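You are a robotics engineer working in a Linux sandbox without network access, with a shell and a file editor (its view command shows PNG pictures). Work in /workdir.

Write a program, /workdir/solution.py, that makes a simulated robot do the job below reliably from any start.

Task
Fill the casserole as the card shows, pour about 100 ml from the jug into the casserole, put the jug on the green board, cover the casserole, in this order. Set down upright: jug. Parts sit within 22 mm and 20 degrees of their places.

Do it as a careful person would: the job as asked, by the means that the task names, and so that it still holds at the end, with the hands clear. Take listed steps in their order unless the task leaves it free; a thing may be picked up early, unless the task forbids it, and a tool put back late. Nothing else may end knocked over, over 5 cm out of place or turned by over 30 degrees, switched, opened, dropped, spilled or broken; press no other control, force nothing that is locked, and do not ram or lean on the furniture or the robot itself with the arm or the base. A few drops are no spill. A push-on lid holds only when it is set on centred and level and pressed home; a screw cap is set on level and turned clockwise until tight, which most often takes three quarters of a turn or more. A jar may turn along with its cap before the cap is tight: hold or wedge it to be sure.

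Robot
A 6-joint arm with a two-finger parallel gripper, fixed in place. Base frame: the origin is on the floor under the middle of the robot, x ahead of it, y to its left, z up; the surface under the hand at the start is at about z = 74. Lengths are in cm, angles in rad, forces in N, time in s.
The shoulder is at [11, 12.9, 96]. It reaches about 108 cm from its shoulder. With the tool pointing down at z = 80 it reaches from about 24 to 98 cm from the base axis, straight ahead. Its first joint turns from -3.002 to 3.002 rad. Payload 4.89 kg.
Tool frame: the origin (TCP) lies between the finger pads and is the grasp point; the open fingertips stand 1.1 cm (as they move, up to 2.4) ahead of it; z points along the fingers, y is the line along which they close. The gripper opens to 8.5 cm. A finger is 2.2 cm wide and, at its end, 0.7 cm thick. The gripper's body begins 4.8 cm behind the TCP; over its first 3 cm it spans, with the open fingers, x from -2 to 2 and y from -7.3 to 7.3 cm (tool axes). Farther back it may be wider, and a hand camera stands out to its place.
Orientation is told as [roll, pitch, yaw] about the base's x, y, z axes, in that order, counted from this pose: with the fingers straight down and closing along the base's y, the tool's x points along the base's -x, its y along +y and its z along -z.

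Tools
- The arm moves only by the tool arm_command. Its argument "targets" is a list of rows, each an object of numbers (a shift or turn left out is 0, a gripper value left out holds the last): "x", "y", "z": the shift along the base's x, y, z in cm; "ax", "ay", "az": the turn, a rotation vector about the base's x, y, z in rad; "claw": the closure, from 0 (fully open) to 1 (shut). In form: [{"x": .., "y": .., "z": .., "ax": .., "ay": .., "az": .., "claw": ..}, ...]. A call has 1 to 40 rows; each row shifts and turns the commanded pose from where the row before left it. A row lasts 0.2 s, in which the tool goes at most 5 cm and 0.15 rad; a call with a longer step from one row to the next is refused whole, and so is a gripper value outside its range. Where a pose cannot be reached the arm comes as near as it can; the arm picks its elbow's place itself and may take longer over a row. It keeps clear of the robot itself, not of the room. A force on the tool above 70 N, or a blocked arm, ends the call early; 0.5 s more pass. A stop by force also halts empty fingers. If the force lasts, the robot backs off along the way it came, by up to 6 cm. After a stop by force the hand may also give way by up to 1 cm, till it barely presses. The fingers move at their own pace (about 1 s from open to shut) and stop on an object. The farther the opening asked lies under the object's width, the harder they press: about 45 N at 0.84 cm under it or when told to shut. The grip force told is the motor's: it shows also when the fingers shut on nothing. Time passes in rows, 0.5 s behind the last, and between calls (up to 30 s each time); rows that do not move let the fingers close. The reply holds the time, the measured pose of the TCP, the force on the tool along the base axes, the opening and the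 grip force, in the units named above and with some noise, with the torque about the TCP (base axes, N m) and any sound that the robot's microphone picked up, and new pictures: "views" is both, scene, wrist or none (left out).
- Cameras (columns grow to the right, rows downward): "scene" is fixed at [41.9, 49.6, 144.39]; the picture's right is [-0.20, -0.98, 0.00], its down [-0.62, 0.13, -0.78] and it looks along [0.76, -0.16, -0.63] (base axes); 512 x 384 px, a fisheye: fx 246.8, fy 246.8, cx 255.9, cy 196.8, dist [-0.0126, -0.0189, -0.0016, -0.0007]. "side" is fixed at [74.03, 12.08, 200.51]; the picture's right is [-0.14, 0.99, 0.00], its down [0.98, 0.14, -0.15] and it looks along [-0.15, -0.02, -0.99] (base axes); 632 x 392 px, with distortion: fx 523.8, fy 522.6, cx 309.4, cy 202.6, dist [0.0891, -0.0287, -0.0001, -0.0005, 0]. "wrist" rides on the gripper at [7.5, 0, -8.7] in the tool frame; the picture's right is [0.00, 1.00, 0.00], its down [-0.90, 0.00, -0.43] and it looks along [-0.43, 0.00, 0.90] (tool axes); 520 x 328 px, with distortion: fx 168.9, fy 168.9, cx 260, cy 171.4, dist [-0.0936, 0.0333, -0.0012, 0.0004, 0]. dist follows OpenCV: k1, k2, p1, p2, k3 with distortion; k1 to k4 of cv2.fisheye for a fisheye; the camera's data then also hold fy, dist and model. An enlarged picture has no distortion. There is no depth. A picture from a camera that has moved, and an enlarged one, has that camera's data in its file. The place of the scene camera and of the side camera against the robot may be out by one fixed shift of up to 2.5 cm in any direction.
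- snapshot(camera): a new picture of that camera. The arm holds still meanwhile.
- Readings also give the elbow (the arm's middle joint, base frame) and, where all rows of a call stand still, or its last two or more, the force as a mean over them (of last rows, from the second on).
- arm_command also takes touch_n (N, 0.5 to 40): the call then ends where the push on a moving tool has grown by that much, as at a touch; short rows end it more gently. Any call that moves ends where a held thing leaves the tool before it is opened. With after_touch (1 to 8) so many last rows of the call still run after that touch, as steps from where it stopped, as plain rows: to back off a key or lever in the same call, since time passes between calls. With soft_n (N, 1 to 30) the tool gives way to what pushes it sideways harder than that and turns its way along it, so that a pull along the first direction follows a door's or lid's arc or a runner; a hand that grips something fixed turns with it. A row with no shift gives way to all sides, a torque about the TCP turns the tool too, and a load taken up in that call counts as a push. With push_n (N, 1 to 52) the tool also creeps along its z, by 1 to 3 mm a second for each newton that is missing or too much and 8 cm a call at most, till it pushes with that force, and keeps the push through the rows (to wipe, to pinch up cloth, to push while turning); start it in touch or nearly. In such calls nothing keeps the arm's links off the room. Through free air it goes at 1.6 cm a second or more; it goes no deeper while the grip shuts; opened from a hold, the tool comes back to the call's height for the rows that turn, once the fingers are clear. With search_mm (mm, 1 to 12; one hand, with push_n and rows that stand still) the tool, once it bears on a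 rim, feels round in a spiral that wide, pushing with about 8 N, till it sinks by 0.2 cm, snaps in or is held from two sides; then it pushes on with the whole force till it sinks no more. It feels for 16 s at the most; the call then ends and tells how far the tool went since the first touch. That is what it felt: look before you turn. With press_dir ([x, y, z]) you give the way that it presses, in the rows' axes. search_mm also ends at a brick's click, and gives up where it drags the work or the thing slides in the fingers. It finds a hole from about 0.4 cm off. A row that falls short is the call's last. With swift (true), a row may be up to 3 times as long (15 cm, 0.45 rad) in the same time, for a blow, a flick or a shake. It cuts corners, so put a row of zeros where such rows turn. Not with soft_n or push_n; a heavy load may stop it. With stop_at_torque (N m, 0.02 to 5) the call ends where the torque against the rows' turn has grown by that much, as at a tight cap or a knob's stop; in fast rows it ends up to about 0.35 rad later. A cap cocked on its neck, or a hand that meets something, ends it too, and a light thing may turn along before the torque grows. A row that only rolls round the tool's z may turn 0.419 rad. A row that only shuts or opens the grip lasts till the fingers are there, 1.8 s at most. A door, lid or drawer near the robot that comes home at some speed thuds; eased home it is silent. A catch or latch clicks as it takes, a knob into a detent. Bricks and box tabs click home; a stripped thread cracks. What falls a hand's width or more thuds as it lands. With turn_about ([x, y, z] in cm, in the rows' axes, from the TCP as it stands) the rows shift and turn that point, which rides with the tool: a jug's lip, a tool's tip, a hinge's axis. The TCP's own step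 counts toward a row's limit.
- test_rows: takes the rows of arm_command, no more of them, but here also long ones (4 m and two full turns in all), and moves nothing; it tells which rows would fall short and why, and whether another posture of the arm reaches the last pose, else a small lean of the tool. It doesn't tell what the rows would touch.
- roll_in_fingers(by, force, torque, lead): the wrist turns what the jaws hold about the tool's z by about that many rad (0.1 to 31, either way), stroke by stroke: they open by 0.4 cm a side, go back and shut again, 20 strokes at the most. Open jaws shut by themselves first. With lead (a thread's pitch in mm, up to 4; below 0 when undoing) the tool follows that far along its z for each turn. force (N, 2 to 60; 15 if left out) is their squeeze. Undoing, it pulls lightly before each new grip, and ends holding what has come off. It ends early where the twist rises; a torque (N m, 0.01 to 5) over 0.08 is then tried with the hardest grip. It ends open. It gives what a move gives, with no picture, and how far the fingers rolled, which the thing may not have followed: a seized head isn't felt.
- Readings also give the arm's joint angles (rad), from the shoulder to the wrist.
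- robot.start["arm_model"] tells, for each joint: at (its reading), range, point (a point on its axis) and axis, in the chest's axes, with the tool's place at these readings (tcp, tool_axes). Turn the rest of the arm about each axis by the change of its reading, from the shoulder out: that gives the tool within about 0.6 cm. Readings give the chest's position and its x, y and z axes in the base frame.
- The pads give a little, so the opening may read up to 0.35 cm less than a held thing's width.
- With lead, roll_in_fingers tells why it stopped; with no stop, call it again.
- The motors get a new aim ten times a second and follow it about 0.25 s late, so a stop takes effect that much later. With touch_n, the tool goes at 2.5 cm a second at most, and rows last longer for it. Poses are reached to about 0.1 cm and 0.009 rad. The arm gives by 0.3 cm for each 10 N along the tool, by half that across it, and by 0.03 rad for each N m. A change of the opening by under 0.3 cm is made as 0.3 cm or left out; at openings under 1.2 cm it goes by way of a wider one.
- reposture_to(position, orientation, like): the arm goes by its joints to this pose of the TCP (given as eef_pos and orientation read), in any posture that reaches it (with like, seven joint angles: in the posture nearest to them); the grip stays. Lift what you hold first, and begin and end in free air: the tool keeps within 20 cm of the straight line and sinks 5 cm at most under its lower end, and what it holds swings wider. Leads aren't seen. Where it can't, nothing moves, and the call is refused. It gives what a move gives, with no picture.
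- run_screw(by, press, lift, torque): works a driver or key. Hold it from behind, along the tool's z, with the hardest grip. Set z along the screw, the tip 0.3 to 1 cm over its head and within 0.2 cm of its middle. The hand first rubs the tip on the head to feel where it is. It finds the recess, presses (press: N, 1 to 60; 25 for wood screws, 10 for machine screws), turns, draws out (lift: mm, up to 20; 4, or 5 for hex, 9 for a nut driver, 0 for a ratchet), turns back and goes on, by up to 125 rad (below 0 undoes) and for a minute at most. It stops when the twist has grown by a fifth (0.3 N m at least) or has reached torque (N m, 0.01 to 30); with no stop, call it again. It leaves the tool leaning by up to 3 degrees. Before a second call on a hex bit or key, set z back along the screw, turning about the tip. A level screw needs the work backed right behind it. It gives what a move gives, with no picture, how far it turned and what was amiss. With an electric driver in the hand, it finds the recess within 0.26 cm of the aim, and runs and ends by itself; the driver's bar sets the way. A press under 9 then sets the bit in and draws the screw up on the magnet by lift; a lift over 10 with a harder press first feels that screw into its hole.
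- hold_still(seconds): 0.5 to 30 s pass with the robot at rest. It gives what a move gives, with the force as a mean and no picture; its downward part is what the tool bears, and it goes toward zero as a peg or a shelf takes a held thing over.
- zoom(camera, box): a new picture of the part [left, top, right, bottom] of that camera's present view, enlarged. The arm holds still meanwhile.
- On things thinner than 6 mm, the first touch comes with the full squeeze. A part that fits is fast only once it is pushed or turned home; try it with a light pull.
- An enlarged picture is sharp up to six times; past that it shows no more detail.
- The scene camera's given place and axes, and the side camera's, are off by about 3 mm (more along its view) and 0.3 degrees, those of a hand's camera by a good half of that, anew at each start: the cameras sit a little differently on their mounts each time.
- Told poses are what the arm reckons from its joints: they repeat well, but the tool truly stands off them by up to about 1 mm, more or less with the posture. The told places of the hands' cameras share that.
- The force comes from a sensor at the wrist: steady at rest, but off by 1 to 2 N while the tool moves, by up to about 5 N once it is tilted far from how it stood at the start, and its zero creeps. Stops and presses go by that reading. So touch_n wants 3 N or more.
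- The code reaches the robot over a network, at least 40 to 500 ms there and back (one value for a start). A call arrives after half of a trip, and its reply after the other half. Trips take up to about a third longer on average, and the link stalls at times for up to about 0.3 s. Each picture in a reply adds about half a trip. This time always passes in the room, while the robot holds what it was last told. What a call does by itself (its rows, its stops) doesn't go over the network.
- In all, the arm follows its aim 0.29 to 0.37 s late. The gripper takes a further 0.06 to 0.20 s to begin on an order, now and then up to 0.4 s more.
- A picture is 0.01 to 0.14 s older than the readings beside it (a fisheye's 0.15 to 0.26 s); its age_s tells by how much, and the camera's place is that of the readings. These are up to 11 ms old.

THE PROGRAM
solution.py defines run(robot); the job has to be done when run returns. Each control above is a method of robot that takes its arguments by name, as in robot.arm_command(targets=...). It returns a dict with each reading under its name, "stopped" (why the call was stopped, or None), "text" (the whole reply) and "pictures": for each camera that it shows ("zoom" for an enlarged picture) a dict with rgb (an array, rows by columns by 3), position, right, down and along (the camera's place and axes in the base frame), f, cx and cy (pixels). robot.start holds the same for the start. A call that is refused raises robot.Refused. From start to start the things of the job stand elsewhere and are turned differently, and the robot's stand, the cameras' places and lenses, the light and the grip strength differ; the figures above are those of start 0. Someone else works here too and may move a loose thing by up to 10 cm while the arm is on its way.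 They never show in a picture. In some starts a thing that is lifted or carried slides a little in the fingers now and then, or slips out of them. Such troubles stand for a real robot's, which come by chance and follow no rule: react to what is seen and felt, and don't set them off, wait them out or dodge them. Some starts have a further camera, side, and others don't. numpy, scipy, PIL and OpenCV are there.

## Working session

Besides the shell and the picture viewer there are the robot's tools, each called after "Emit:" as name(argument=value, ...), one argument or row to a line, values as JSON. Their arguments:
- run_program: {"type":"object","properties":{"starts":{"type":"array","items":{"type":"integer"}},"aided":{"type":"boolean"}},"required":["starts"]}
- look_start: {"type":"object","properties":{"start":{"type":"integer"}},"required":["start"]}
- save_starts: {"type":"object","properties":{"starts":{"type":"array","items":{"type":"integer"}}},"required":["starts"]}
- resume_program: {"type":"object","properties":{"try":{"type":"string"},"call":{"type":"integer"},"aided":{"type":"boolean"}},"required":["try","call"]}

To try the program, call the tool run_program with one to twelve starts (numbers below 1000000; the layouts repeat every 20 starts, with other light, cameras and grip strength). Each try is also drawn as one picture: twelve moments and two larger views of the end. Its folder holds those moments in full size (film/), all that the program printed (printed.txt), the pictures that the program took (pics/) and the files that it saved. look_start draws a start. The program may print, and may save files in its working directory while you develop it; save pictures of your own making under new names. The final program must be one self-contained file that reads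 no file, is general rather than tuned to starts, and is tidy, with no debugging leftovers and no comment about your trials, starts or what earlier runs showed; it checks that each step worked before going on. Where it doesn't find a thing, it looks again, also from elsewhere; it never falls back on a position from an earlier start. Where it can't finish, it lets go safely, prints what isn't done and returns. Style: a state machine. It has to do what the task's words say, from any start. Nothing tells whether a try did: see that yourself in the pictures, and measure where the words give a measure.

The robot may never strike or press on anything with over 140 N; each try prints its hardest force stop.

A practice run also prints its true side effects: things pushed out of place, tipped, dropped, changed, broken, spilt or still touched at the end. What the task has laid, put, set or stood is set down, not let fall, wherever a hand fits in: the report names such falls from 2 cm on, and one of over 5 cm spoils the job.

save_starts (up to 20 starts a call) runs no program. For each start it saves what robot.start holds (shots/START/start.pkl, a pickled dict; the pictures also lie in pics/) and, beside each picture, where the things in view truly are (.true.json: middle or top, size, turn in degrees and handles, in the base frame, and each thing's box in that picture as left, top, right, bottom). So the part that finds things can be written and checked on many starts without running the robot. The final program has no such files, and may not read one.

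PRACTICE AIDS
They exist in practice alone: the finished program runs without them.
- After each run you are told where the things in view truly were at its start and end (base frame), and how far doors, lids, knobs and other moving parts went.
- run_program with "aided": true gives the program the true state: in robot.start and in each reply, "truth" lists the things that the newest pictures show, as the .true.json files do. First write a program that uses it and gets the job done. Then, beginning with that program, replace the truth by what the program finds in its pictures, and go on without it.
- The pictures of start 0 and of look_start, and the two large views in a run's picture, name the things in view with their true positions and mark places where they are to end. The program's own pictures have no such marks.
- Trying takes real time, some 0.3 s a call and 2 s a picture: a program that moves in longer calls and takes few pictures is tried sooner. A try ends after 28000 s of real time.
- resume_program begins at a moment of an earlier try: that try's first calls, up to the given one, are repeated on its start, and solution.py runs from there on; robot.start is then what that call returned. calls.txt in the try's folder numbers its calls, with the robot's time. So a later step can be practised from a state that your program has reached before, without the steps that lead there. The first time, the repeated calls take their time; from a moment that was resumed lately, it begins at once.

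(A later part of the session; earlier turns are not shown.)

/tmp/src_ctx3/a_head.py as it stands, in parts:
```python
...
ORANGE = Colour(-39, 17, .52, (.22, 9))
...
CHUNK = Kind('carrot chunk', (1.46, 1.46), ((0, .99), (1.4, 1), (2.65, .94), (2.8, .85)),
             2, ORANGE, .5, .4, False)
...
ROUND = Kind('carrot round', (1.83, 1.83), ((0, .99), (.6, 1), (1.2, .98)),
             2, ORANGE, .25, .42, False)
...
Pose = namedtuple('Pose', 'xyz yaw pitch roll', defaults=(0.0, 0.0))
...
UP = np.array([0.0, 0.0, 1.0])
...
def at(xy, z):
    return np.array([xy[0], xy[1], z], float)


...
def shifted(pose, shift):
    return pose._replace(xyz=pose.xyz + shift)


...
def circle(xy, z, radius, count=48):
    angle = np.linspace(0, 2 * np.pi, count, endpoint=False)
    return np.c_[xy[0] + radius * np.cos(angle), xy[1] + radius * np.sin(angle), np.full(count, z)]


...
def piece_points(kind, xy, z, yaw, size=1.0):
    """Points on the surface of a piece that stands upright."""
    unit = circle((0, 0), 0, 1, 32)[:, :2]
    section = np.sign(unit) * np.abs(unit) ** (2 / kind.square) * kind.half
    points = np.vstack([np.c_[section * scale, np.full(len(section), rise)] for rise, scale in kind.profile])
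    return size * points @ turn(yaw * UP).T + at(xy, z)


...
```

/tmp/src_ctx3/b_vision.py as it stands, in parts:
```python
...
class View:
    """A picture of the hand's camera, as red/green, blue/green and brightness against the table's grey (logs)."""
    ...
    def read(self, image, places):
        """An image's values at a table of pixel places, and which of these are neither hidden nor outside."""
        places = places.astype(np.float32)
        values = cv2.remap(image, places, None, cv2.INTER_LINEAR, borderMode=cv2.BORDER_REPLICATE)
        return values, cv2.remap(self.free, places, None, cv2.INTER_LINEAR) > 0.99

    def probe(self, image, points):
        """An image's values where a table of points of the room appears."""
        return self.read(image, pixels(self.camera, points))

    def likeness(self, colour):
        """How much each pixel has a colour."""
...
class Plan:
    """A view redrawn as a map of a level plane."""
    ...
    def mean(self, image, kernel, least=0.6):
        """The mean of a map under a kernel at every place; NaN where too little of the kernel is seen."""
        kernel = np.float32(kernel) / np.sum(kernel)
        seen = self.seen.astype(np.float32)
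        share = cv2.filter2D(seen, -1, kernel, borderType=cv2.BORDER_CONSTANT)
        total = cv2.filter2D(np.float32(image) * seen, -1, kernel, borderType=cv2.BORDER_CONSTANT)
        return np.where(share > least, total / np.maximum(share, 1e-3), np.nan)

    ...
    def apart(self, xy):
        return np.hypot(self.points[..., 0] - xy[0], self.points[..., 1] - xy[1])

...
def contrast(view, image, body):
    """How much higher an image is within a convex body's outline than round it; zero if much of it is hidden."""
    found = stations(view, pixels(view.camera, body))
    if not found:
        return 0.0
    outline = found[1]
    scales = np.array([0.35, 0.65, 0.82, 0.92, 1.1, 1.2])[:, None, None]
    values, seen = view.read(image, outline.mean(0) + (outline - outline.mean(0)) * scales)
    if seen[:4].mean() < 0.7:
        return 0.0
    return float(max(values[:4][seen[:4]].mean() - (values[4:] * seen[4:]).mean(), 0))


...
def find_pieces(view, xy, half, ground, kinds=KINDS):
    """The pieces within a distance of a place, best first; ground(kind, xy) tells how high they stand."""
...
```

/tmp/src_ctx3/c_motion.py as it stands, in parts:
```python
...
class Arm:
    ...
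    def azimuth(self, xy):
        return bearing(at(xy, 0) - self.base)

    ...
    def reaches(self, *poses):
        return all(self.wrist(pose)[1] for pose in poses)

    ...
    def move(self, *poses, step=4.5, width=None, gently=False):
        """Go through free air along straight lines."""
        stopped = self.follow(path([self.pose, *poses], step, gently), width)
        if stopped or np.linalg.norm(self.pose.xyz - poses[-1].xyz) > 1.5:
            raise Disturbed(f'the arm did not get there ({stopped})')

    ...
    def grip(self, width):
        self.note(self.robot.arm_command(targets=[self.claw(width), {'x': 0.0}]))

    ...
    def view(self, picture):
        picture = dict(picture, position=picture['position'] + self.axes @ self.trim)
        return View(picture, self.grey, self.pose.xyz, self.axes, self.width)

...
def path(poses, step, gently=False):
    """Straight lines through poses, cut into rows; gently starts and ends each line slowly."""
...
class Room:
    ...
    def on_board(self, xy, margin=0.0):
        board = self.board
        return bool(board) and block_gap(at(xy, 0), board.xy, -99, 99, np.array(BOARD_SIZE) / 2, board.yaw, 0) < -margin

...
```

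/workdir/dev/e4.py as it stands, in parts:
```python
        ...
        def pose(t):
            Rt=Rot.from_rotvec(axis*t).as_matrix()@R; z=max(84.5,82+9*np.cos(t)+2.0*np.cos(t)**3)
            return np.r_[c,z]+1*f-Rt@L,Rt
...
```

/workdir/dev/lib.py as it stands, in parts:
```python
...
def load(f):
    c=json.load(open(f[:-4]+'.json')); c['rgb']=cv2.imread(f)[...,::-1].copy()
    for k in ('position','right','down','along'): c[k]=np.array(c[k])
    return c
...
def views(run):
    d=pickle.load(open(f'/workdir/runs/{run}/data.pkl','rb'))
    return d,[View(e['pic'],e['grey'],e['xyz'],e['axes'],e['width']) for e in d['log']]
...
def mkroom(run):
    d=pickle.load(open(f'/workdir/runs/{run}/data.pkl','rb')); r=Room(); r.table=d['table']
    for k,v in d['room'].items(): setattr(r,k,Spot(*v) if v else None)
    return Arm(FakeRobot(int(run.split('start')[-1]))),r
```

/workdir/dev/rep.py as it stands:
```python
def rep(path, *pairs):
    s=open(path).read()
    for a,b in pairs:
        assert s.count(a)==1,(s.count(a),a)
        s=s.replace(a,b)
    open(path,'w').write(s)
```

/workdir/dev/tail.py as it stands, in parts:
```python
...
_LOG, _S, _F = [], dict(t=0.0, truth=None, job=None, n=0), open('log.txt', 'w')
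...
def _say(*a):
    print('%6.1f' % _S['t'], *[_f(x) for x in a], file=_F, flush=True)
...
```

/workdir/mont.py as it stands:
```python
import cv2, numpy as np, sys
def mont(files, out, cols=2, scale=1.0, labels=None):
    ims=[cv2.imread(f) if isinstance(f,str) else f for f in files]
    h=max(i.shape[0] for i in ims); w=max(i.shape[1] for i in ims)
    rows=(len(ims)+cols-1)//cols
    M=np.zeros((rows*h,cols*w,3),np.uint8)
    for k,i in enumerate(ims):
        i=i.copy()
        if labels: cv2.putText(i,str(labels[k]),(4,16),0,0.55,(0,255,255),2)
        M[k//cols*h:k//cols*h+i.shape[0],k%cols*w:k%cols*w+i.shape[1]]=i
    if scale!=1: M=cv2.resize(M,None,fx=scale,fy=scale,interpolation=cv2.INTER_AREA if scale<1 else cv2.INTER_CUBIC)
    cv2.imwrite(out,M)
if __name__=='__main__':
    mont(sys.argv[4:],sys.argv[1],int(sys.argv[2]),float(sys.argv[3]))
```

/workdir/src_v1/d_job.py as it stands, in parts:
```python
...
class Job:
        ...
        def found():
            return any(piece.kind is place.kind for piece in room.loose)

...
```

View /workdir/v/a.png

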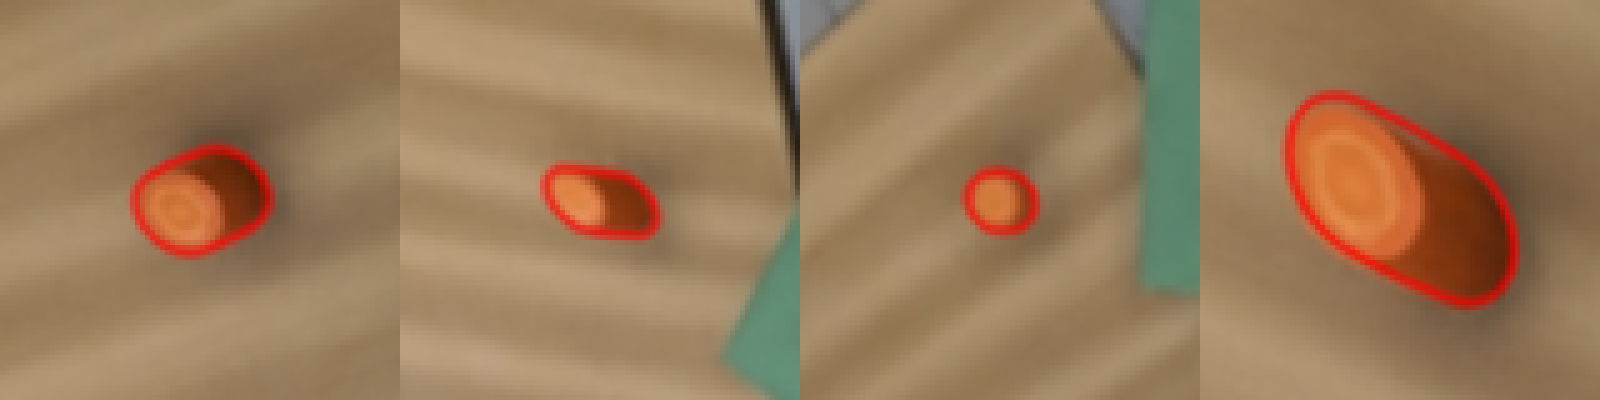

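```bash
cd /workdir && cat > /tmp/a.py <<'E'
exec(open('dev/lib.py').read())
import os
got={}
for r in sorted(os.listdir('runs'),reverse=True):
    if 'start' not in r or not os.path.exists(f'runs/{r}/data.pkl'): continue
    n=int(r.split('start')[-1])%20
    if n in got: continue
    d=pickle.load(open(f'runs/{r}/data.pkl','rb'))
    e=[e for e in d['log'] if e.get('by')=='survey_board']
    if e: got[n]=(r,e[0]['pic']['rgb'][...,::-1])
    if len(got)==20: break
mont([cv2.resize(got[n][1],(390,246)) for n in sorted(got)],'v/a.png',4,1,labels=[got[n][0] for n in sorted(got)])
E
python /tmp/a.py; du -sh runs; df -h . | tail -1
```

```text
5.9G	runs
/dev/vda        252G  7.4G   74G  10% /
```

View /workdir/v/a.png

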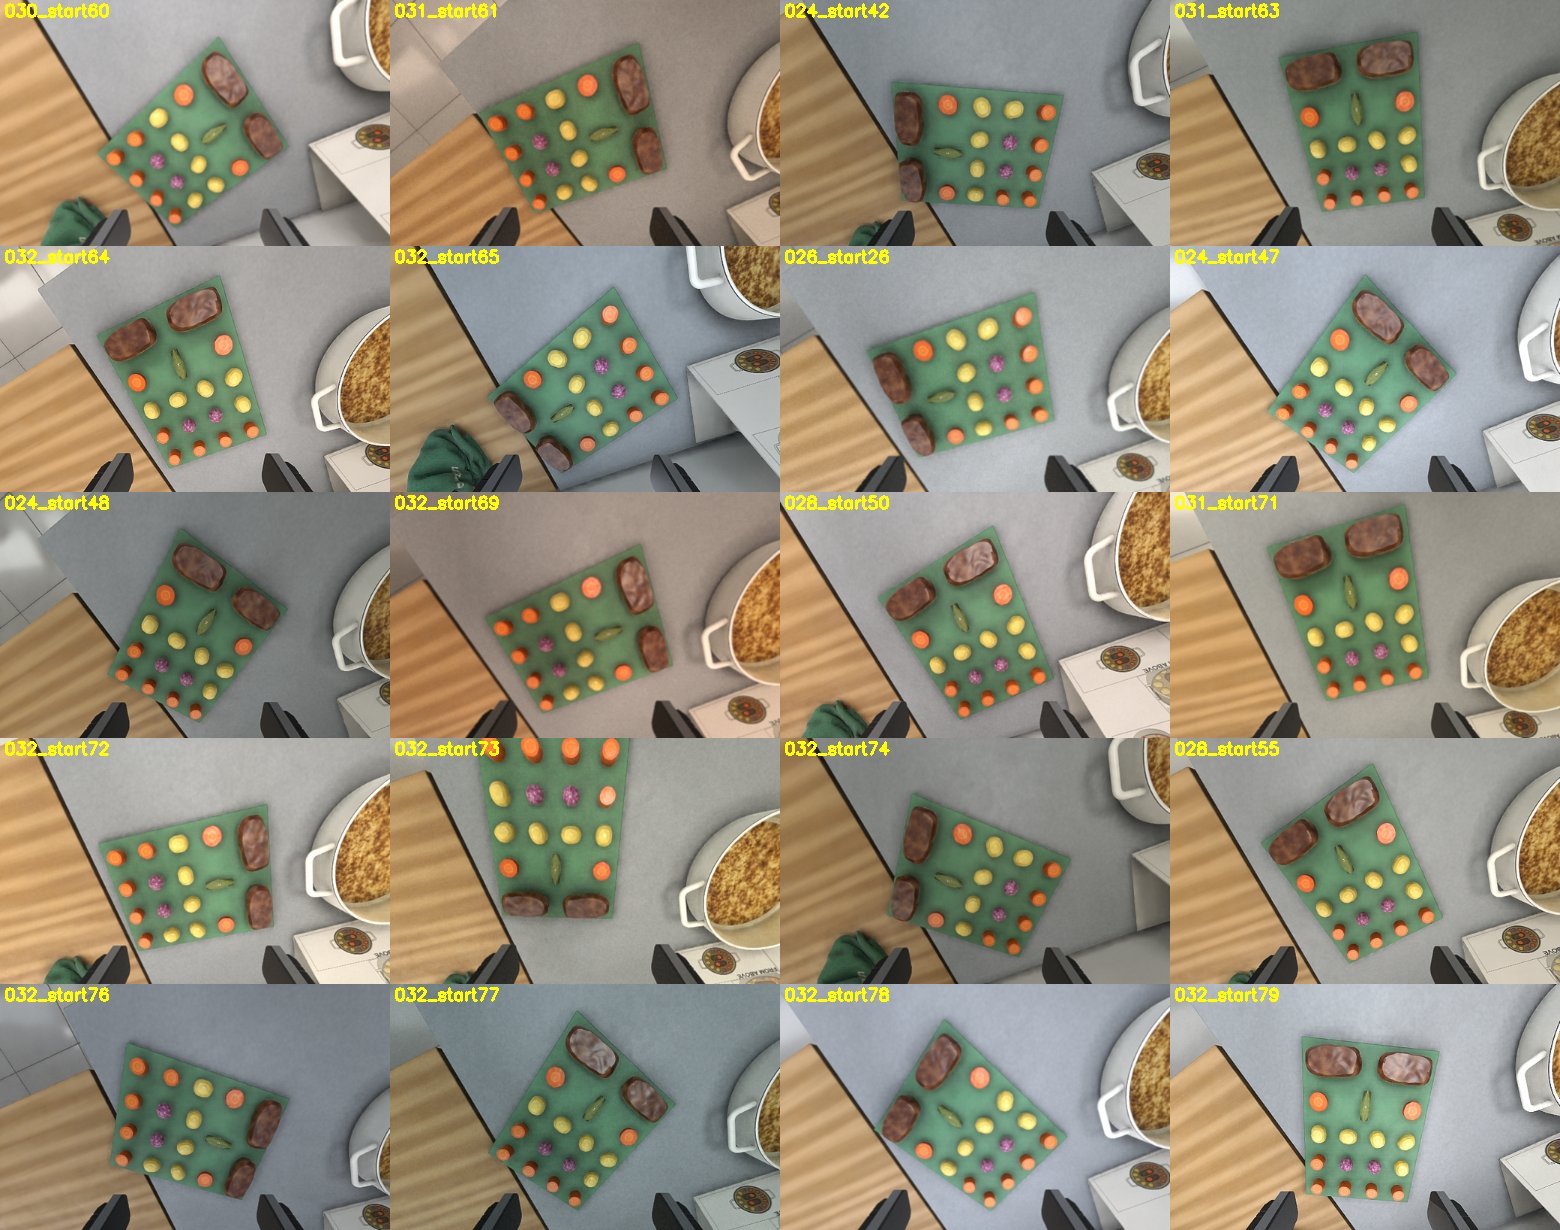

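```bash
cd /workdir && cat dev/x_drop.py; cat dev/tail.py; cat mk.sh; sed -n 1,120p src/c_motion.py
```

```text
import random as _rnd
def DEV(job):
    arm, room = job.arm, job.room
    rng = _rnd.Random(int(abs(arm.pose.xyz[0]) * 1000) + SEED)
    follow = arm.follow; n = [0]
    def f(poses, width=None, rest=1, **o):
        if isinstance(job.held, Kind) and not o and n[0] < MOST and len(poses) > 2 and rng.random() < RATE.get(job.held.name, 0.2) and poses[-1].xyz[2] > 87 and not job.move.put:
            k = rng.randint(max(2, len(poses) // 2), len(poses)) if _S['state'] == 'take_piece' else rng.randint(1, len(poses) if OVERPOT else max(1, len(poses) // 2))
            n[0] += 1
            w = arm.asked
            follow(poses[:k - 1] or poses[:1], None, 0)
            follow(poses[k - 1:k] * 2, w + 1.6, 1); arm.grip(w)
            _say('FORCED DROP', job.held, arm.pose); print('drop', job.held.name, arm.pose.xyz.round(0))
            return 'forced'
        return follow(poses, width, rest, **o)
    arm.follow = f
    job.take_jug = lambda: None
SEED, MOST, OVERPOT = 0, 6, False
RATE = {'beef joint': 0.15, 'carrot chunk': 0.15, 'potato half': 0.25, 'shallot': 0.4, 'carrot round': 0.3, 'herb bundle': 0.4}


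# ======== development tail
import pickle as _pk, sys as _sys, time as _time, traceback as _tb
np.set_printoptions(precision=2, suppress=True, linewidth=200)
_LOG, _S, _F = [], dict(t=0.0, truth=None, job=None, n=0), open('log.txt', 'w')
def _f(x):
    if isinstance(x, Piece): return '%s%s z%.2f y%.0f q%.2f%s' % (x.kind.name, np.array(x.xy), x.z, np.degrees(x.yaw), x.quality, ' T%.0f' % np.degrees(x.tilt) if x.tilt else '')
    if isinstance(x, Spot): return '%s z%.2f y%s q%.2f' % (np.array(x.xy), x.z, None if x.yaw is None else round(np.degrees(x.yaw)), x.quality)
    if isinstance(x, Pose): return '%s y%.0f p%.0f r%.0f' % (x.xyz, *np.degrees(x[1:]))
    if isinstance(x, (list, tuple)): return '[' + ', '.join(map(_f, x)) + ']'
    if isinstance(x, float): return '%.2f' % x
    if isinstance(x, Kind): return x.name
    return str(x)
def _say(*a):
    print('%6.1f' % _S['t'], *[_f(x) for x in a], file=_F, flush=True)
def _wrapfn(name):
    f = globals()[name]
    def g(*a, **k):
        r = f(*a, **k)
        if _sys._getframe(1).f_code.co_name not in ('find_pieces', '<listcomp>', 'track_pot') or name in ('find_pieces', 'plan_detour'): _say('    ', name, '->', r)
        return r
    globals()[name] = g
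for _n in ('spot_pot fit_pot find_card find_board fit_piece find_pieces spot_lid fit_lid spot_jug fit_wine fit_jug wine_level track_pot track_board fit_tumbled plan_detour').split():
    if _n in globals(): _wrapfn(_n)
_note, _view = Arm.note, Arm.view
def _note2(self, r):
    s = _note(self, r); _S['t'] = r['t']; _S['n'] += 1
    _say('  #', self.pose, 'w%.2f/%.2f %.1fN' % (self.width, getattr(self, 'asked', 0), self.squeeze), self.force, s or '', *[(k, r[k]) for k in r if 'sound' in k or 'hear' in k or 'micro' in k])
    return s
def _view2(self, p):
    _LOG.append(dict(pic=dict(p, position=p['position'] + self.axes @ self.trim), xyz=self.pose.xyz, axes=self.axes, width=self.width, grey=self.grey, state=_S.get('state'), t=_S['t'], truth=_S['truth'], by=_sys._getframe(2).f_code.co_name))
    _say('   pic', len(_LOG) - 1, _LOG[-1]['by'])
    return _view(self, p)
Arm.note, Arm.view = _note2, _view2
class _Spy:
    def __init__(s, r): s._r = r
    def __getattr__(s, k):
        v = getattr(s._r, k)
        if k in ('zoom', 'snapshot'):
            def g(**kw):
                r = v(**kw); _S['truth'] = r.get('truth'); return r
            return g
        return v
def run(robot):
    job = Job(_Spy(robot)); state = job.decide
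    if 'DEV' in globals(): state = DEV(job) or state
    try:
        while state:
            try:
                _S['state'] = state.__name__; _say('STATE', state.__name__)
                state = state()
            except Disturbed as upset:
                print('%.0f again: %s' % (_S['t'], upset)); _say('DISTURBED', upset)
                state = job.recover
    except (Unfinished, robot.Refused) as reason:
        _say('GIVEUP', reason); job.give_up(reason)
    except Exception:
        _say(_tb.format_exc()); print(_tb.format_exc()[-400:])
    finally:
        r = job.room
        _pk.dump(dict(log=_LOG, room={k: (tuple(v) if v else None) for k, v in vars(r).items() if k in ('pot', 'card', 'board', 'jug', 'lid')}, table=r.table, trim=job.arm.trim), open('data.pkl', 'wb'))
#!/bin/bash
# mk.sh [final | extra dev file]
cd /workdir
if [ "$1" = final ]; then cat src/*.py > solution.py; else cat src/*.py dev/tail.py $1 > solution.py; fi
python -m py_compile solution.py && wc -l solution.py


# ---------------------------------------------------------------- the arm

class Arm:
    """The robot's controls in terms of poses and openings, with the latest readings."""

    def __init__(self, robot):
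        self.robot = robot
        self.note(robot.start)
        self.opening = self.asked = self.width
        self.lens = robot.start['pictures']['wrist']
        self.mount = self.axes.T @ np.column_stack([self.lens['position'] - self.pose.xyz, self.lens['right'],
                                                    self.lens['down'], self.lens['along']])
        self.grey, self.trim = neutral_grey(self.lens['rgb']), np.zeros(3)
        model = robot.start['arm_model']
        points, axes = np.array(model['point']), np.array(model['axis'])
        self.link = abs((points[6] - points[5]) @ axes[5])
        centre = points[5] + axes[5] * ((points[6] - points[5]) @ axes[5])
        self.base = points[0] + robot.start['chest position']
        self.length = np.linalg.norm(model['tcp'] - centre)
        self.offset = (centre - points[0]) @ axes[1]
        self.stretch = sum(np.linalg.norm(np.cross(points[b] - points[a], axes[1])) for a, b in ((1, 3), (3, 4)))
        self.twist_limit = model['range'][6][1] - 0.08

    def note(self, reply):
        self.axes = Rotation.from_euler('xyz', reply['orientation']).as_matrix() @ FINGERS_DOWN
        yaw, roll, pitch = Rotation.from_matrix(self.axes @ FINGERS_DOWN).as_euler('ZXY')
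        wound = reply['joint angles'][0] - reply['joint angles'][-1]
        self.pose = Pose(np.array(reply['eef_pos'], float), wound + wrap(yaw - wound), -pitch, roll)
        self.width, self.squeeze = reply['grip_width'], reply['gripper_force']
        self.force = np.array(reply['ft_force'], float)
        return reply['stopped']

    def azimuth(self, xy):
        return bearing(at(xy, 0) - self.base)

    def wrist(self, pose):
        """The wrist's three corners at a pose, and whether the arm gets there with some room to spare."""
        axes = tool_axes(pose)
        centre = pose.xyz - self.length * axes[:, 2]
        radius = max(distance(centre, self.base), self.offset)
        slew = self.azimuth(centre) - np.arcsin(self.offset / radius)
        side = heading(slew + np.pi / 2)
        link = np.cross(axes[:, 2], side)
        bend = np.linalg.norm(link)
        corner = centre - self.link * link / max(bend, 1e-6)
        forearm = corner - self.offset * side
        twist = np.arctan2(-link @ axes[:, 1], -link @ axes[:, 0])
        twist = pose.yaw - slew + wrap(twist - pose.yaw + slew)
        reached = (15 < np.linalg.norm(forearm - self.base) < self.stretch - 0.7 and bend > 0.45
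                   and np.linalg.norm(forearm - self.base + 10 * UP) > 22 and abs(twist) < self.twist_limit)
        return np.array([centre, corner, forearm]), reached

    def reaches(self, *poses):
        return all(self.wrist(pose)[1] for pose in poses)

    def balls(self, pose, width, load=()):
        """The hand, the wrist and a load (balls in the tool frame) as balls in the room."""
        own = np.vstack([hand_balls(width), *load])
        return np.vstack([np.c_[own[:, :3] @ tool_axes(pose).T + pose.xyz, own[:, 3]],
                          np.c_[self.wrist(pose)[0], [6.0, 7.0, 7.5]]])

    def follow(self, poses, width=None, rest=1, **options):
        """Go through poses that lie a row apart. Tells why the arm stopped early, if it did."""
        rows, xyz, axes = [], self.pose.xyz, self.axes
        for pose in poses:
            step = np.r_[pose.xyz - xyz, Rotation.from_matrix(tool_axes(pose) @ axes.T).as_rotvec()]
            rows.append(dict(zip(('x', 'y', 'z', 'ax', 'ay', 'az'), map(float, step))))
            xyz, axes = pose.xyz, tool_axes(pose)
        if width is not None:
            rows[0].update(self.claw(width))
        rows += [{'x': 0.0}] * rest
        for first in range(0, len(rows), 40):
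            stopped = self.note(self.robot.arm_command(targets=rows[first:first + 40], **options))
            if stopped:
                return stopped
        return None

    def move(self, *poses, step=4.5, width=None, gently=False):
        """Go through free air along straight lines."""
        stopped = self.follow(path([self.pose, *poses], step, gently), width)
        if stopped or np.linalg.norm(self.pose.xyz - poses[-1].xyz) > 1.5:
            raise Disturbed(f'the arm did not get there ({stopped})')

    def feel(self, pose, step=0.2, force=3.0):
        """Go slowly towards a pose. Tells whether something was touched on the way."""
        return bool(self.follow(path([self.pose, pose], step), rest=0, touch_n=force))

    def claw(self, width):
        self.asked = float(np.clip(width, 0, self.opening))
        return {'claw': 1 - self.asked / self.opening}

    def grip(self, width):
        self.note(self.robot.arm_command(targets=[self.claw(width), {'x': 0.0}]))

    def press(self, force, **options):
        """Bear down on what is touched."""
        self.note(self.robot.arm_command(targets=[{'x': 0.0}] * 5, push_n=force, press_dir=[0, 0, -1], **options))

    def holds(self):
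        return self.squeeze > 2 and self.width > self.asked + 0.05

    def view(self, picture):
        picture = dict(picture, position=picture['position'] + self.axes @ self.trim)
        return View(picture, self.grey, self.pose.xyz, self.axes, self.width)

    def overview(self):
        return self.view(self.robot.snapshot(camera='wrist')['pictures']['wrist'])

    def look(self, points):
        """An enlarged view of the part of the room that the points span."""
        place, right, down, along = (self.axes @ self.mount).T
        camera = dict(self.lens, position=self.pose.xyz + place, right=right, down=down, along=along)
        spots, size = pixels(camera, points), np.array(self.lens['rgb'].shape[1::-1])
        low, high = np.clip(spots.min(0), 0, size), np.clip(spots.max(0), 0, size)
        if (high - low).min() < 10:
            return self.overview()
        half = np.maximum((high - low) / 2, size / 12)
        middle = np.clip((low + high) / 2, half, size - half)
```

```bash
cd /workdir && sed -n 110,200p src/d_plan.py; sed -n 400,412p src/b_vision.py; cat dev/an.py
```

```text
    """The best way to take an upright piece straight to its place, or None."""
    plans = [(move, plan_place(arm, room, goal, move.take)) for move in plain_takes(arm, room, piece, failed)[:3]]
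    best = cheapest((move.cost + put[0], move) for move, put in plans if put)


def plan_aside(arm, room, move, swing=0.0):
    """A move completed by the best free place on the board, where a piece still tipped can be set upright; or None."""
    piece, take, options = move.piece, move.take, []
    for space, xy in room.free_spots(piece):
        for yaw in hand_yaws(arm, xy, take.yaw, 12):
            goal = piece._replace(xy=xy, z=room.board.z, yaw=piece.yaw + yaw - take.yaw)
            put = pinch(goal, yaw, take.pitch + swing, take.roll)
            end = shifted(put, move.drag * heading(yaw))
            cost = max(crowding(arm, room, pose, move.gape, piece) for pose in [put] + [end] * bool(move.drag))
            cost += 0.5 * max(2 - space, 0) + 0.05 * abs(yaw - take.yaw) + 9 * (not room.on_board(end.xyz[:2]))
            options.append((cost + 2 * (not swing and distance(xy, piece.xy) < 3), put, goal))
    options = sorted((option for option in options if option[0] < np.inf), key=itemgetter(0))
    if piece.tilt and not swing:
        rest = room.without(piece)
        options = [(cost + min([after.cost for after, _ in swing_takes(arm, rest, goal, ())], default=9), put)
                   for cost, put, goal in options[:120:2]]
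    best = cheapest(options)
    return best and move._replace(cost=move.cost + best[0], put=best[1])


def plan_topple(arm, room, move):
    """A move that sets a joint, which was taken on its side, down so aslant that it falls flat; or None."""
    return cheapest(plan_aside(arm, room, move._replace(take=move.take._replace(pitch=0.0, roll=roll)))
                    for roll in (TOPPLE, -TOPPLE))


def plan_detour(arm, room, piece, failed):
    """The best move that prepares a piece: setting it upright, or setting it or its nearest neighbour aside; or None."""
    if room.astray(piece):
        return cheapest(plan_aside(arm, room, move) for move in stray_takes(arm, room, piece, failed)[:2])
    swings = swing_takes(arm, room, piece, failed) if piece.tilt else []
    best = cheapest(plan_aside(arm, room, move, swing) for move, swing in swings[:3])
    neighbours = [other for other in room.loose if other is not piece and piece_gap(other, at(piece.xy, other.z)) < 5.5]
    neighbours.sort(key=lambda other: piece_gap(other, at(piece.xy, other.z)))
    for extra, other in zip((1.0, 1.5, 1.7), [piece] + neighbours):
        for move in plain_takes(arm, room, other, failed, crosswise=True)[:1]:
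            if not best or move.cost + extra < best.cost:
                best = cheapest([best, plan_aside(arm, room, move._replace(cost=move.cost + extra))])
    return best


def backed_off(pose, length):
    return shifted(pose, -length * tool_axes(pose)[:, 2])


def plan_jug_grasp(arm, room, xy, z, yaws, pitches):
    """A slanted pose with the TCP on the jug's axis that can be entered along the fingers, or None."""
    options, outward = [], arm.azimuth(xy)
    for yaw, pitch in itertools.product(outward + wrap(np.array(yaws) - outward), pitches):
        pose = Pose(at(xy, z + JUG_GRIP), yaw, pitch)
        way = [pose, backed_off(pose, 4), backed_off(pose, 9), shifted(pose, 11 * UP)]
        if arm.reaches(*way):
            gap = min(room.gap(arm.balls(each, arm.opening), room.jug) for each in way)
            options.append((3 * max(2 - gap, 0) - pitch + 0.2 * abs(yaw - arm.pose.yaw), gap, pose))
    _, gap, pose = min(options, key=itemgetter(0), default=(0, 0, None))
    return pose if gap > 0.3 else None


def pouring(room, upright, sag, tilt):
    """The pose with the jug tilted forward, its lip just over a free part of the casserole's floor.

    upright is the hand's pose with the jug upright, and sag how far the jug has slid down in the fingers.
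    """
    lip = tool_axes(upright).T @ (JUG_OUTER * heading(upright.yaw) + (JUG_HEIGHT - JUG_GRIP - sag) * UP)
    pose = Pose(at(room.pot.xy, room.table + max(7.2 + JUG_HEIGHT * np.cos(tilt), POT_HEIGHT + 1)), upright.yaw,
                upright.pitch - tilt)
    return shifted(pose, 4.5 * heading(upright.yaw) - tool_axes(pose) @ lip)


def plan_pour(arm, room, upright, sag):
    """The hand's upright pose from which to pour, best along the gap between the joints; None if there is none."""
    options, outward = [], arm.azimuth(room.pot.xy)
    for off in np.radians(np.arange(0, 360, 10)):
        pose = upright._replace(yaw=outward + wrap(room.pot.yaw + off - outward))
        way = [pouring(room, pose, sag, tilt) for tilt in np.linspace(0, MOST_TILT, 7)]
        if arm.reaches(*way):
            gap = min(room.gap(arm.balls(each, arm.width), room.jug) for each in way)
            options.append((3 * max(1.5 - gap, 0) + abs(wrap(off, np.pi)) + 0.15 * abs(pose.yaw - upright.yaw), way[0]))
    return min(options, key=itemgetter(0), default=(0, None))[1]


def knob_pose(lid, yaw, pitch):
    pose = Pose(at(lid.xy, lid.z + KNOB_UNDER + 0.6), yaw, pitch)
    return backed_off(pose, fingertip(2 * KNOB_RADIUS) - 1.1)
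    quality = np.mean([contrast(view, view.likeness(kind.colour), points) for view in views])
    if quality < 0.3 or misfit > 0.12:
        return None
    top = -axes[:, 2] if kind.colour is ORANGE and axes[2, 2] < 0 else axes[:, 2]
    tilt, foot = np.arccos(np.clip(top[2], -1, 1)), points[:, 2].min()
    foot = piece.z if foot < piece.z + 0.4 else foot
    if 0.6 < tilt < 2.9:
        return Piece(kind, waist[:2], foot, bearing(top), quality, tilt)
    return Piece(kind, waist[:2], foot, bearing(axes[:, 0]), quality, np.pi * (tilt > 1))


def spot_lid(view, table):
    """Likely places of the lid: a darker disc within a lighter ring, with a dark knob."""
# an.py RUN : compact account of each try of a run
import sys,re
exec(open('/workdir/dev/lib.py').read())
for path_ in sorted(glob.glob(f'/workdir/runs/{sys.argv[1]}*'),key=lambda p:int(p.split('start')[-1])):
    d=pickle.load(open(path_+'/data.pkl','rb')); L=d['log']; txt=open(path_+'/log.txt').read().split('\n')
    print('==',path_.split('/')[-1], 'end t', txt[-2][:7])
    seen=set()
    for i,e in enumerate(L):
        for t in e['truth'] or []:
            if t['tilt']>12 and distance(t['centre'],e['xyz'])+abs(t['centre'][2]+2-e['xyz'][2])>4:
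                key=(t['name'],round(t['centre'][0]),round(t['centre'][1]))
                if key not in seen: seen.add(key); print('   tilted: pic',i,'t%.0f'%e['t'],t['name'],t['centre'],'tilt',t['tilt'],'yaw',t['yaw'])
    for k,l in enumerate(txt):
        if 'DISTURBED' in l or 'GIVEUP' in l or 'Traceback' in l:
            prev=next(x for x in txt[k::-1] if '  # ' in x); st=next(x for x in txt[k::-1] if 'STATE' in x).split()[-1]
            print('  ',l[:75].replace('DISTURBED','!'),'|',st,prev[10:75])
    T=[e['truth'] for e in L if e['truth'] and len(e['truth'])>=16]
    if T and d['room']['pot']:
        T=T[-1]; pot=T[0]; r=Room(); r.pot=Spot(np.array(pot['centre'][:2]),74,np.radians(pot['yaw']),1); worst=[0,0,0]
        for t in T[1:]:
            k=KN[t['name']]; g=min((r.goal(p) for p in RECIPE if p.kind is k),key=lambda g:distance(g.xy,t['centre']))
            worst=np.maximum(worst,[distance(g.xy,t['centre']),abs(np.degrees(wrap(g.yaw-np.radians(t['yaw']),np.pi)))*k.oriented,t['tilt']])
        print('   worst piece: off %.1f cm, turn %.0f, tilt %.0f'%tuple(worst))
```

```bash
cd /workdir && grep -n "contrast(" src/*.py; cat > /tmp/a.py <<'E'
exec(open('dev/lib.py').read())
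import os
rows=[]
for r in sorted(glob.glob('runs/03[012]_*')+glob.glob('runs/024_*')):
    d=pickle.load(open(r+'/data.pkl','rb'))
    e=[e for e in d['log'] if e.get('by')=='survey_board'][0]
    v=View(e['pic'],e['grey'],e['xyz'],e['axes'],e['width'])
    def stat(P):
        c,s=v.probe(v.colour,np.array(P)[None]); c=c[s]
        if not len(c): return 'none'
        h=np.degrees(np.arctan2(c[:,1],c[:,0])); ch=np.hypot(c[:,0],c[:,1])
        return 'h%4.0f..%4.0f c%.2f..%.2f v%.2f'%(*np.percentile(h,[10,90]),*np.percentile(ch,[10,90]),np.median(ch*np.exp(c[:,2])))
    out=[r[5:]]
    for nm in ('carrot chunk','carrot round'):
        out.append(stat(np.vstack([circle(t['centre'],t['foot_top_z'][1],rr,12) for t in e['truth'] if t['name']==nm for rr in (.3,.7,1)])))
    h=np.degrees(np.arctan2(v.colour[...,1],v.colour[...,0])); ch=np.hypot(v.colour[...,0],v.colour[...,1])
    m=cv2.erode(((abs(h+57)<18)&(ch>.2)&(ch<.7)).astype(np.uint8),np.ones((15,15)))>0; m[:,260:]=0
    out.append('wood h%4.0f..%4.0f c%.2f..%.2f like %.2f'%(*np.percentile(h[m],[5,95]),*np.percentile(ch[m],[5,95]),v.likeness(ORANGE)[m].mean()) if m.sum()>200 else '')
    print(' | '.join(out))
E
python /tmp/a.py
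```

```text
src/b_vision.py:179:def contrast(view, image, body):
src/b_vision.py:305:    quality = contrast(view, like, piece_points(kind, found, z, found[2])) * (1 + support) / 2
src/b_vision.py:400:    quality = np.mean([contrast(view, view.likeness(kind.colour), points) for view in views])
src/b_vision.py:457:        quality = support * min(2.5 * contrast(view, dark, wine(found)[0]), 1)
024_start40 | h -51.. -39 c0.62..0.91 v0.66 | h -49.. -42 c0.70..0.79 v0.68 | wood h -59.. -55 c0.35..0.46 like 0.08
024_start41 | h -53.. -44 c0.59..0.96 v0.74 | h -46.. -41 c0.63..0.75 v0.67 | wood h -58.. -52 c0.35..0.48 like 0.14
024_start42 | h -49.. -40 c0.73..0.90 v0.69 | h -40.. -34 c0.68..0.72 v0.59 | wood h -59.. -54 c0.38..0.49 like 0.15
024_start46 | h -47.. -37 c0.64..0.91 v0.81 | h -43.. -37 c0.76..0.80 v0.75 | wood h -58.. -54 c0.41..0.50 like 0.21
024_start47 | h -54.. -44 c0.45..0.78 v0.61 | h -53.. -46 c0.72..0.85 v0.76 | wood h -58.. -53 c0.34..0.46 like 0.10
024_start48 | h -49.. -36 c0.57..0.95 v0.76 | h -49.. -45 c0.92..1.06 v0.84 | wood h -58.. -54 c0.38..0.47 like 0.16
030_start60 | h -55.. -41 c0.73..0.87 v0.72 | h -52.. -45 c0.63..0.69 v0.68 | wood h -59.. -55 c0.37..0.49 like 0.12
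030_start61 | h -54.. -45 c0.82..1.03 v0.87 | h -45.. -39 c0.66..0.75 v0.79 | wood h -61.. -56 c0.39..0.49 like 0.10
030_start63 | h -42.. -36 c0.61..0.74 v0.77 | h -51.. -47 c0.95..1.07 v0.88 | wood h -59.. -55 c0.35..0.47 like 0.12
031_start61 | h -54.. -45 c0.80..1.03 v0.87 | h -45.. -39 c0.66..0.75 v0.78 | wood h -61.. -56 c0.39..0.49 like 0.10
031_start63 | h -42.. -35 c0.61..0.74 v0.76 | h -51.. -47 c0.95..1.06 v0.88 | wood h -59.. -54 c0.35..0.47 like 0.12
031_start71 | h -48.. -43 c0.64..0.79 v0.71 | h -54.. -51 c0.91..1.07 v0.83 | wood h -60.. -57 c0.38..0.48 like 0.08
032_start64 | h -50.. -44 c0.58..0.70 v0.60 | h -55.. -51 c0.90..1.07 v0.76 | wood h -60.. -57 c0.38..0.49 like 0.07
032_start65 | h -46.. -36 c0.57..0.81 v0.79 | h -38.. -31 c0.64..0.67 v0.68 | wood h -57.. -53 c0.37..0.49 like 0.18
032_start69 | h -52.. -41 c0.72..1.01 v0.78 | h -41.. -32 c0.46..0.58 v0.64 | wood h -60.. -56 c0.38..0.49 like 0.12
032_start72 | h -55.. -42 c0.59..0.91 v0.69 | h -52.. -42 c0.40..0.60 v0.56 | wood h -59.. -55 c0.35..0.47 like 0.09
032_start73 | h -51.. -38 c0.36..0.94 v0.70 | h -48.. -40 c0.74..0.81 v0.69 | wood h -60.. -55 c0.34..0.47 like 0.09
032_start74 | h -52.. -46 c0.91..1.02 v0.75 | h -39.. -33 c0.63..0.67 v0.60 | wood h -58.. -54 c0.37..0.49 like 0.15
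032_start76 | h -51.. -42 c0.69..0.99 v0.78 | h -43.. -33 c0.60..0.71 v0.71 | wood h -59.. -54 c0.34..0.47 like 0.09
032_start77 | h -45.. -33 c0.62..0.90 v0.63 | h -44.. -39 c0.74..0.89 v0.71 | wood h -57.. -52 c0.36..0.48 like 0.20
032_start78 | h -47.. -41 c0.52..0.69 v0.62 | h -48.. -41 c0.71..0.77 v0.72 | wood h -58.. -53 c0.36..0.48 like 0.13
032_start79 | h -48.. -43 c0.46..0.61 v0.56 | h -52.. -47 c0.69..0.85 v0.70 | wood h -59.. -54 c0.37..0.49 like 0.12
```

```bash
cd /workdir && cp -r src /tmp/src_ctx4a && sed -n 445,462p src/b_vision.py && cat > /tmp/e.py <<'E'
import sys; sys.path.insert(0,'/workdir/dev')
from rep import rep
rep('/workdir/src/b_vision.py',
('''def contrast(view, image, body):
    """How much higher an image is within a convex body's outline than round it; zero if much of it is hidden."""
''','''def contrast(view, image, body, coloured=False):
    """How much higher an image is within a convex body's outline than round it; zero if much of it is hidden.

    Round a coloured body, ground that is much paler than the body does not count.
    """
'''),
('''    values, seen = view.read(image, outline.mean(0) + (outline - outline.mean(0)) * scales)
    if seen[:4].mean() < 0.7:
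        return 0.0
''','''    rings = outline.mean(0) + (outline - outline.mean(0)) * scales
    values, seen = view.read(image, rings)
    if seen[:4].mean() < 0.7:
        return 0.0
    if coloured:
        chroma = np.linalg.norm(view.read(view.colour, rings)[0][..., :2], axis=2)
        seen[4:] &= chroma[4:] > 0.75 * np.median(chroma[:4][seen[:4]])
'''),
("quality = contrast(view, like, piece_points(kind, found, z, found[2])) * (1 + support) / 2","quality = contrast(view, like, piece_points(kind, found, z, found[2]), True) * (1 + support) / 2"),
("contrast(view, view.likeness(kind.colour), points) for view in views","contrast(view, view.likeness(kind.colour), points, True) for view in views"))
E
python /tmp/e.py; cat > /tmp/a.py <<'E'
exec(open('dev/lib.py').read())
d,vs=views('032_start76')
arm,room=mkroom('032_start76')
for i in (22,45,46,52):
    v=vs[i]; e=d['log'][i]
    print('  wide',[(p.kind.name,p.xy,round(p.quality,2)) for p in find_pieces(v,room.board.xy,45,room.ground,[CHUNK,ROUND])])
E
python /tmp/a.py
cat > dev/x_wood.py <<'E'
import random as _rnd
def DEV(job):
    arm, room = job.arm, job.room
    rng = _rnd.Random(int(abs(arm.pose.xyz[0]) * 1000) + SEED)
    follow = arm.follow; n = [0]; spots = []
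    survey = job.survey_board
    def s():
        v = survey()
        if not spots:
            pl = Plan(v, room.board.xy, room.table, 45, 1.0)
            h = np.degrees(np.arctan2(pl.colour[..., 1], pl.colour[..., 0])); ch = np.hypot(pl.colour[..., 0], pl.colour[..., 1])
            m = ((abs(h + 57) < 12) & (ch > .25) & (ch < .6) & pl.seen & (pl.apart(room.pot.xy) > 30)).astype(np.uint8)
            m = (cv2.erode(m, np.ones((11, 11), np.uint8)) > 0) & (pl.apart(room.board.xy) < 33)
            spots.extend(p[:2] for p in pl.points[m] if not room.on_board(p[:2], -3) and arm.reaches(Pose(at(p, 78), arm.azimuth(p), 0.1)))
            print('wood spots', len(spots))
        return v
    job.survey_board = s
    def f(poses, width=None, rest=1, **o):
        if isinstance(job.held, Kind) and not o and spots and n[0] < MOST and _S['state'] == 'take_piece' and rng.random() < RATE.get(job.held.name, 0.2) and not job.move.put:
            n[0] += 1
            w = arm.asked; xy = rng.choice(spots)
            follow(poses, None, 0)
            over = Pose(at(xy, 88), arm.pose.yaw, arm.pose.pitch, arm.pose.roll)
            follow(path([arm.pose, over, shifted(over, -rng.uniform(0, 8) * UP)], 4), None, 2)
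            follow([arm.pose] * 2, w + 1.6, 1); arm.grip(w)
            _say('FORCED DROP', job.held, arm.pose); print('drop', job.held.name, arm.pose.xyz.round(0))
            return 'forced'
        return follow(poses, width, rest, **o)
    arm.follow = f
    job.take_jug = lambda: None
SEED, MOST = 0, 7
RATE = {'beef joint': 0.25, 'carrot chunk': 0.3, 'potato half': 0.2, 'shallot': 0.3, 'carrot round': 0.6, 'herb bundle': 0.5}
E
./mk.sh dev/x_wood.py
```

```text
    return [xy for xy, _, _ in plan.peaks(score, 0.25, 8, 3)]


def fit_wine(view, xy, table, reach=1.5):
    """The place of the jug from the dark body of its wine, seen from any side."""
    def wine(p):
        return [np.vstack([circle(p, z, JUG_BORE) for z in (table + JUG_FLOOR, p[2])])]

    dark = np.clip(-view.colour[..., 2] / 1.2, 0, 1)
    best = Spot(xy, table, None, 0.0)
    for level in (2.0, 4.5, 7.0):
        found, support = fit_outline(view, wine, [xy[0], xy[1], table + level], [reach, reach, 1.4], dark, strong=0.8)
        quality = support * min(2.5 * contrast(view, dark, wine(found)[0]), 1)
        if quality > best.quality:
            best = Spot(found[:2], table, None, quality)
    return best


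  wide [('carrot round', array([48.83, -6.83]), 0.97), ('carrot round', array([ 63.99, -18.43]), 0.95), ('carrot chunk', array([ 40.95, -17.31]), 0.94), ('carrot chunk', array([ 45.32, -41.88]), 0.9), ('carrot chunk', array([ 37.15, -22.31]), 0.9), ('carrot chunk', array([ 42.2 , -26.16]), 0.88)]
  wide [('carrot round', array([48.75, -7.11]), 0.93), ('carrot chunk', array([ 45.23, -41.91]), 0.88), ('carrot chunk', array([ 63.55, -18.11]), 0.77)]
  wide [('carrot round', array([48.75, -6.71]), 0.94), ('carrot round', array([ 63.95, -18.51]), 0.92), ('carrot round', array([ 45.15, -42.21]), 0.89)]
  wide [('carrot round', array([48.83, -6.91]), 0.99), ('carrot round', array([ 64.15, -18.51]), 0.97), ('carrot chunk', array([ 45.45, -41.98]), 0.84)]
1930 solution.py
```

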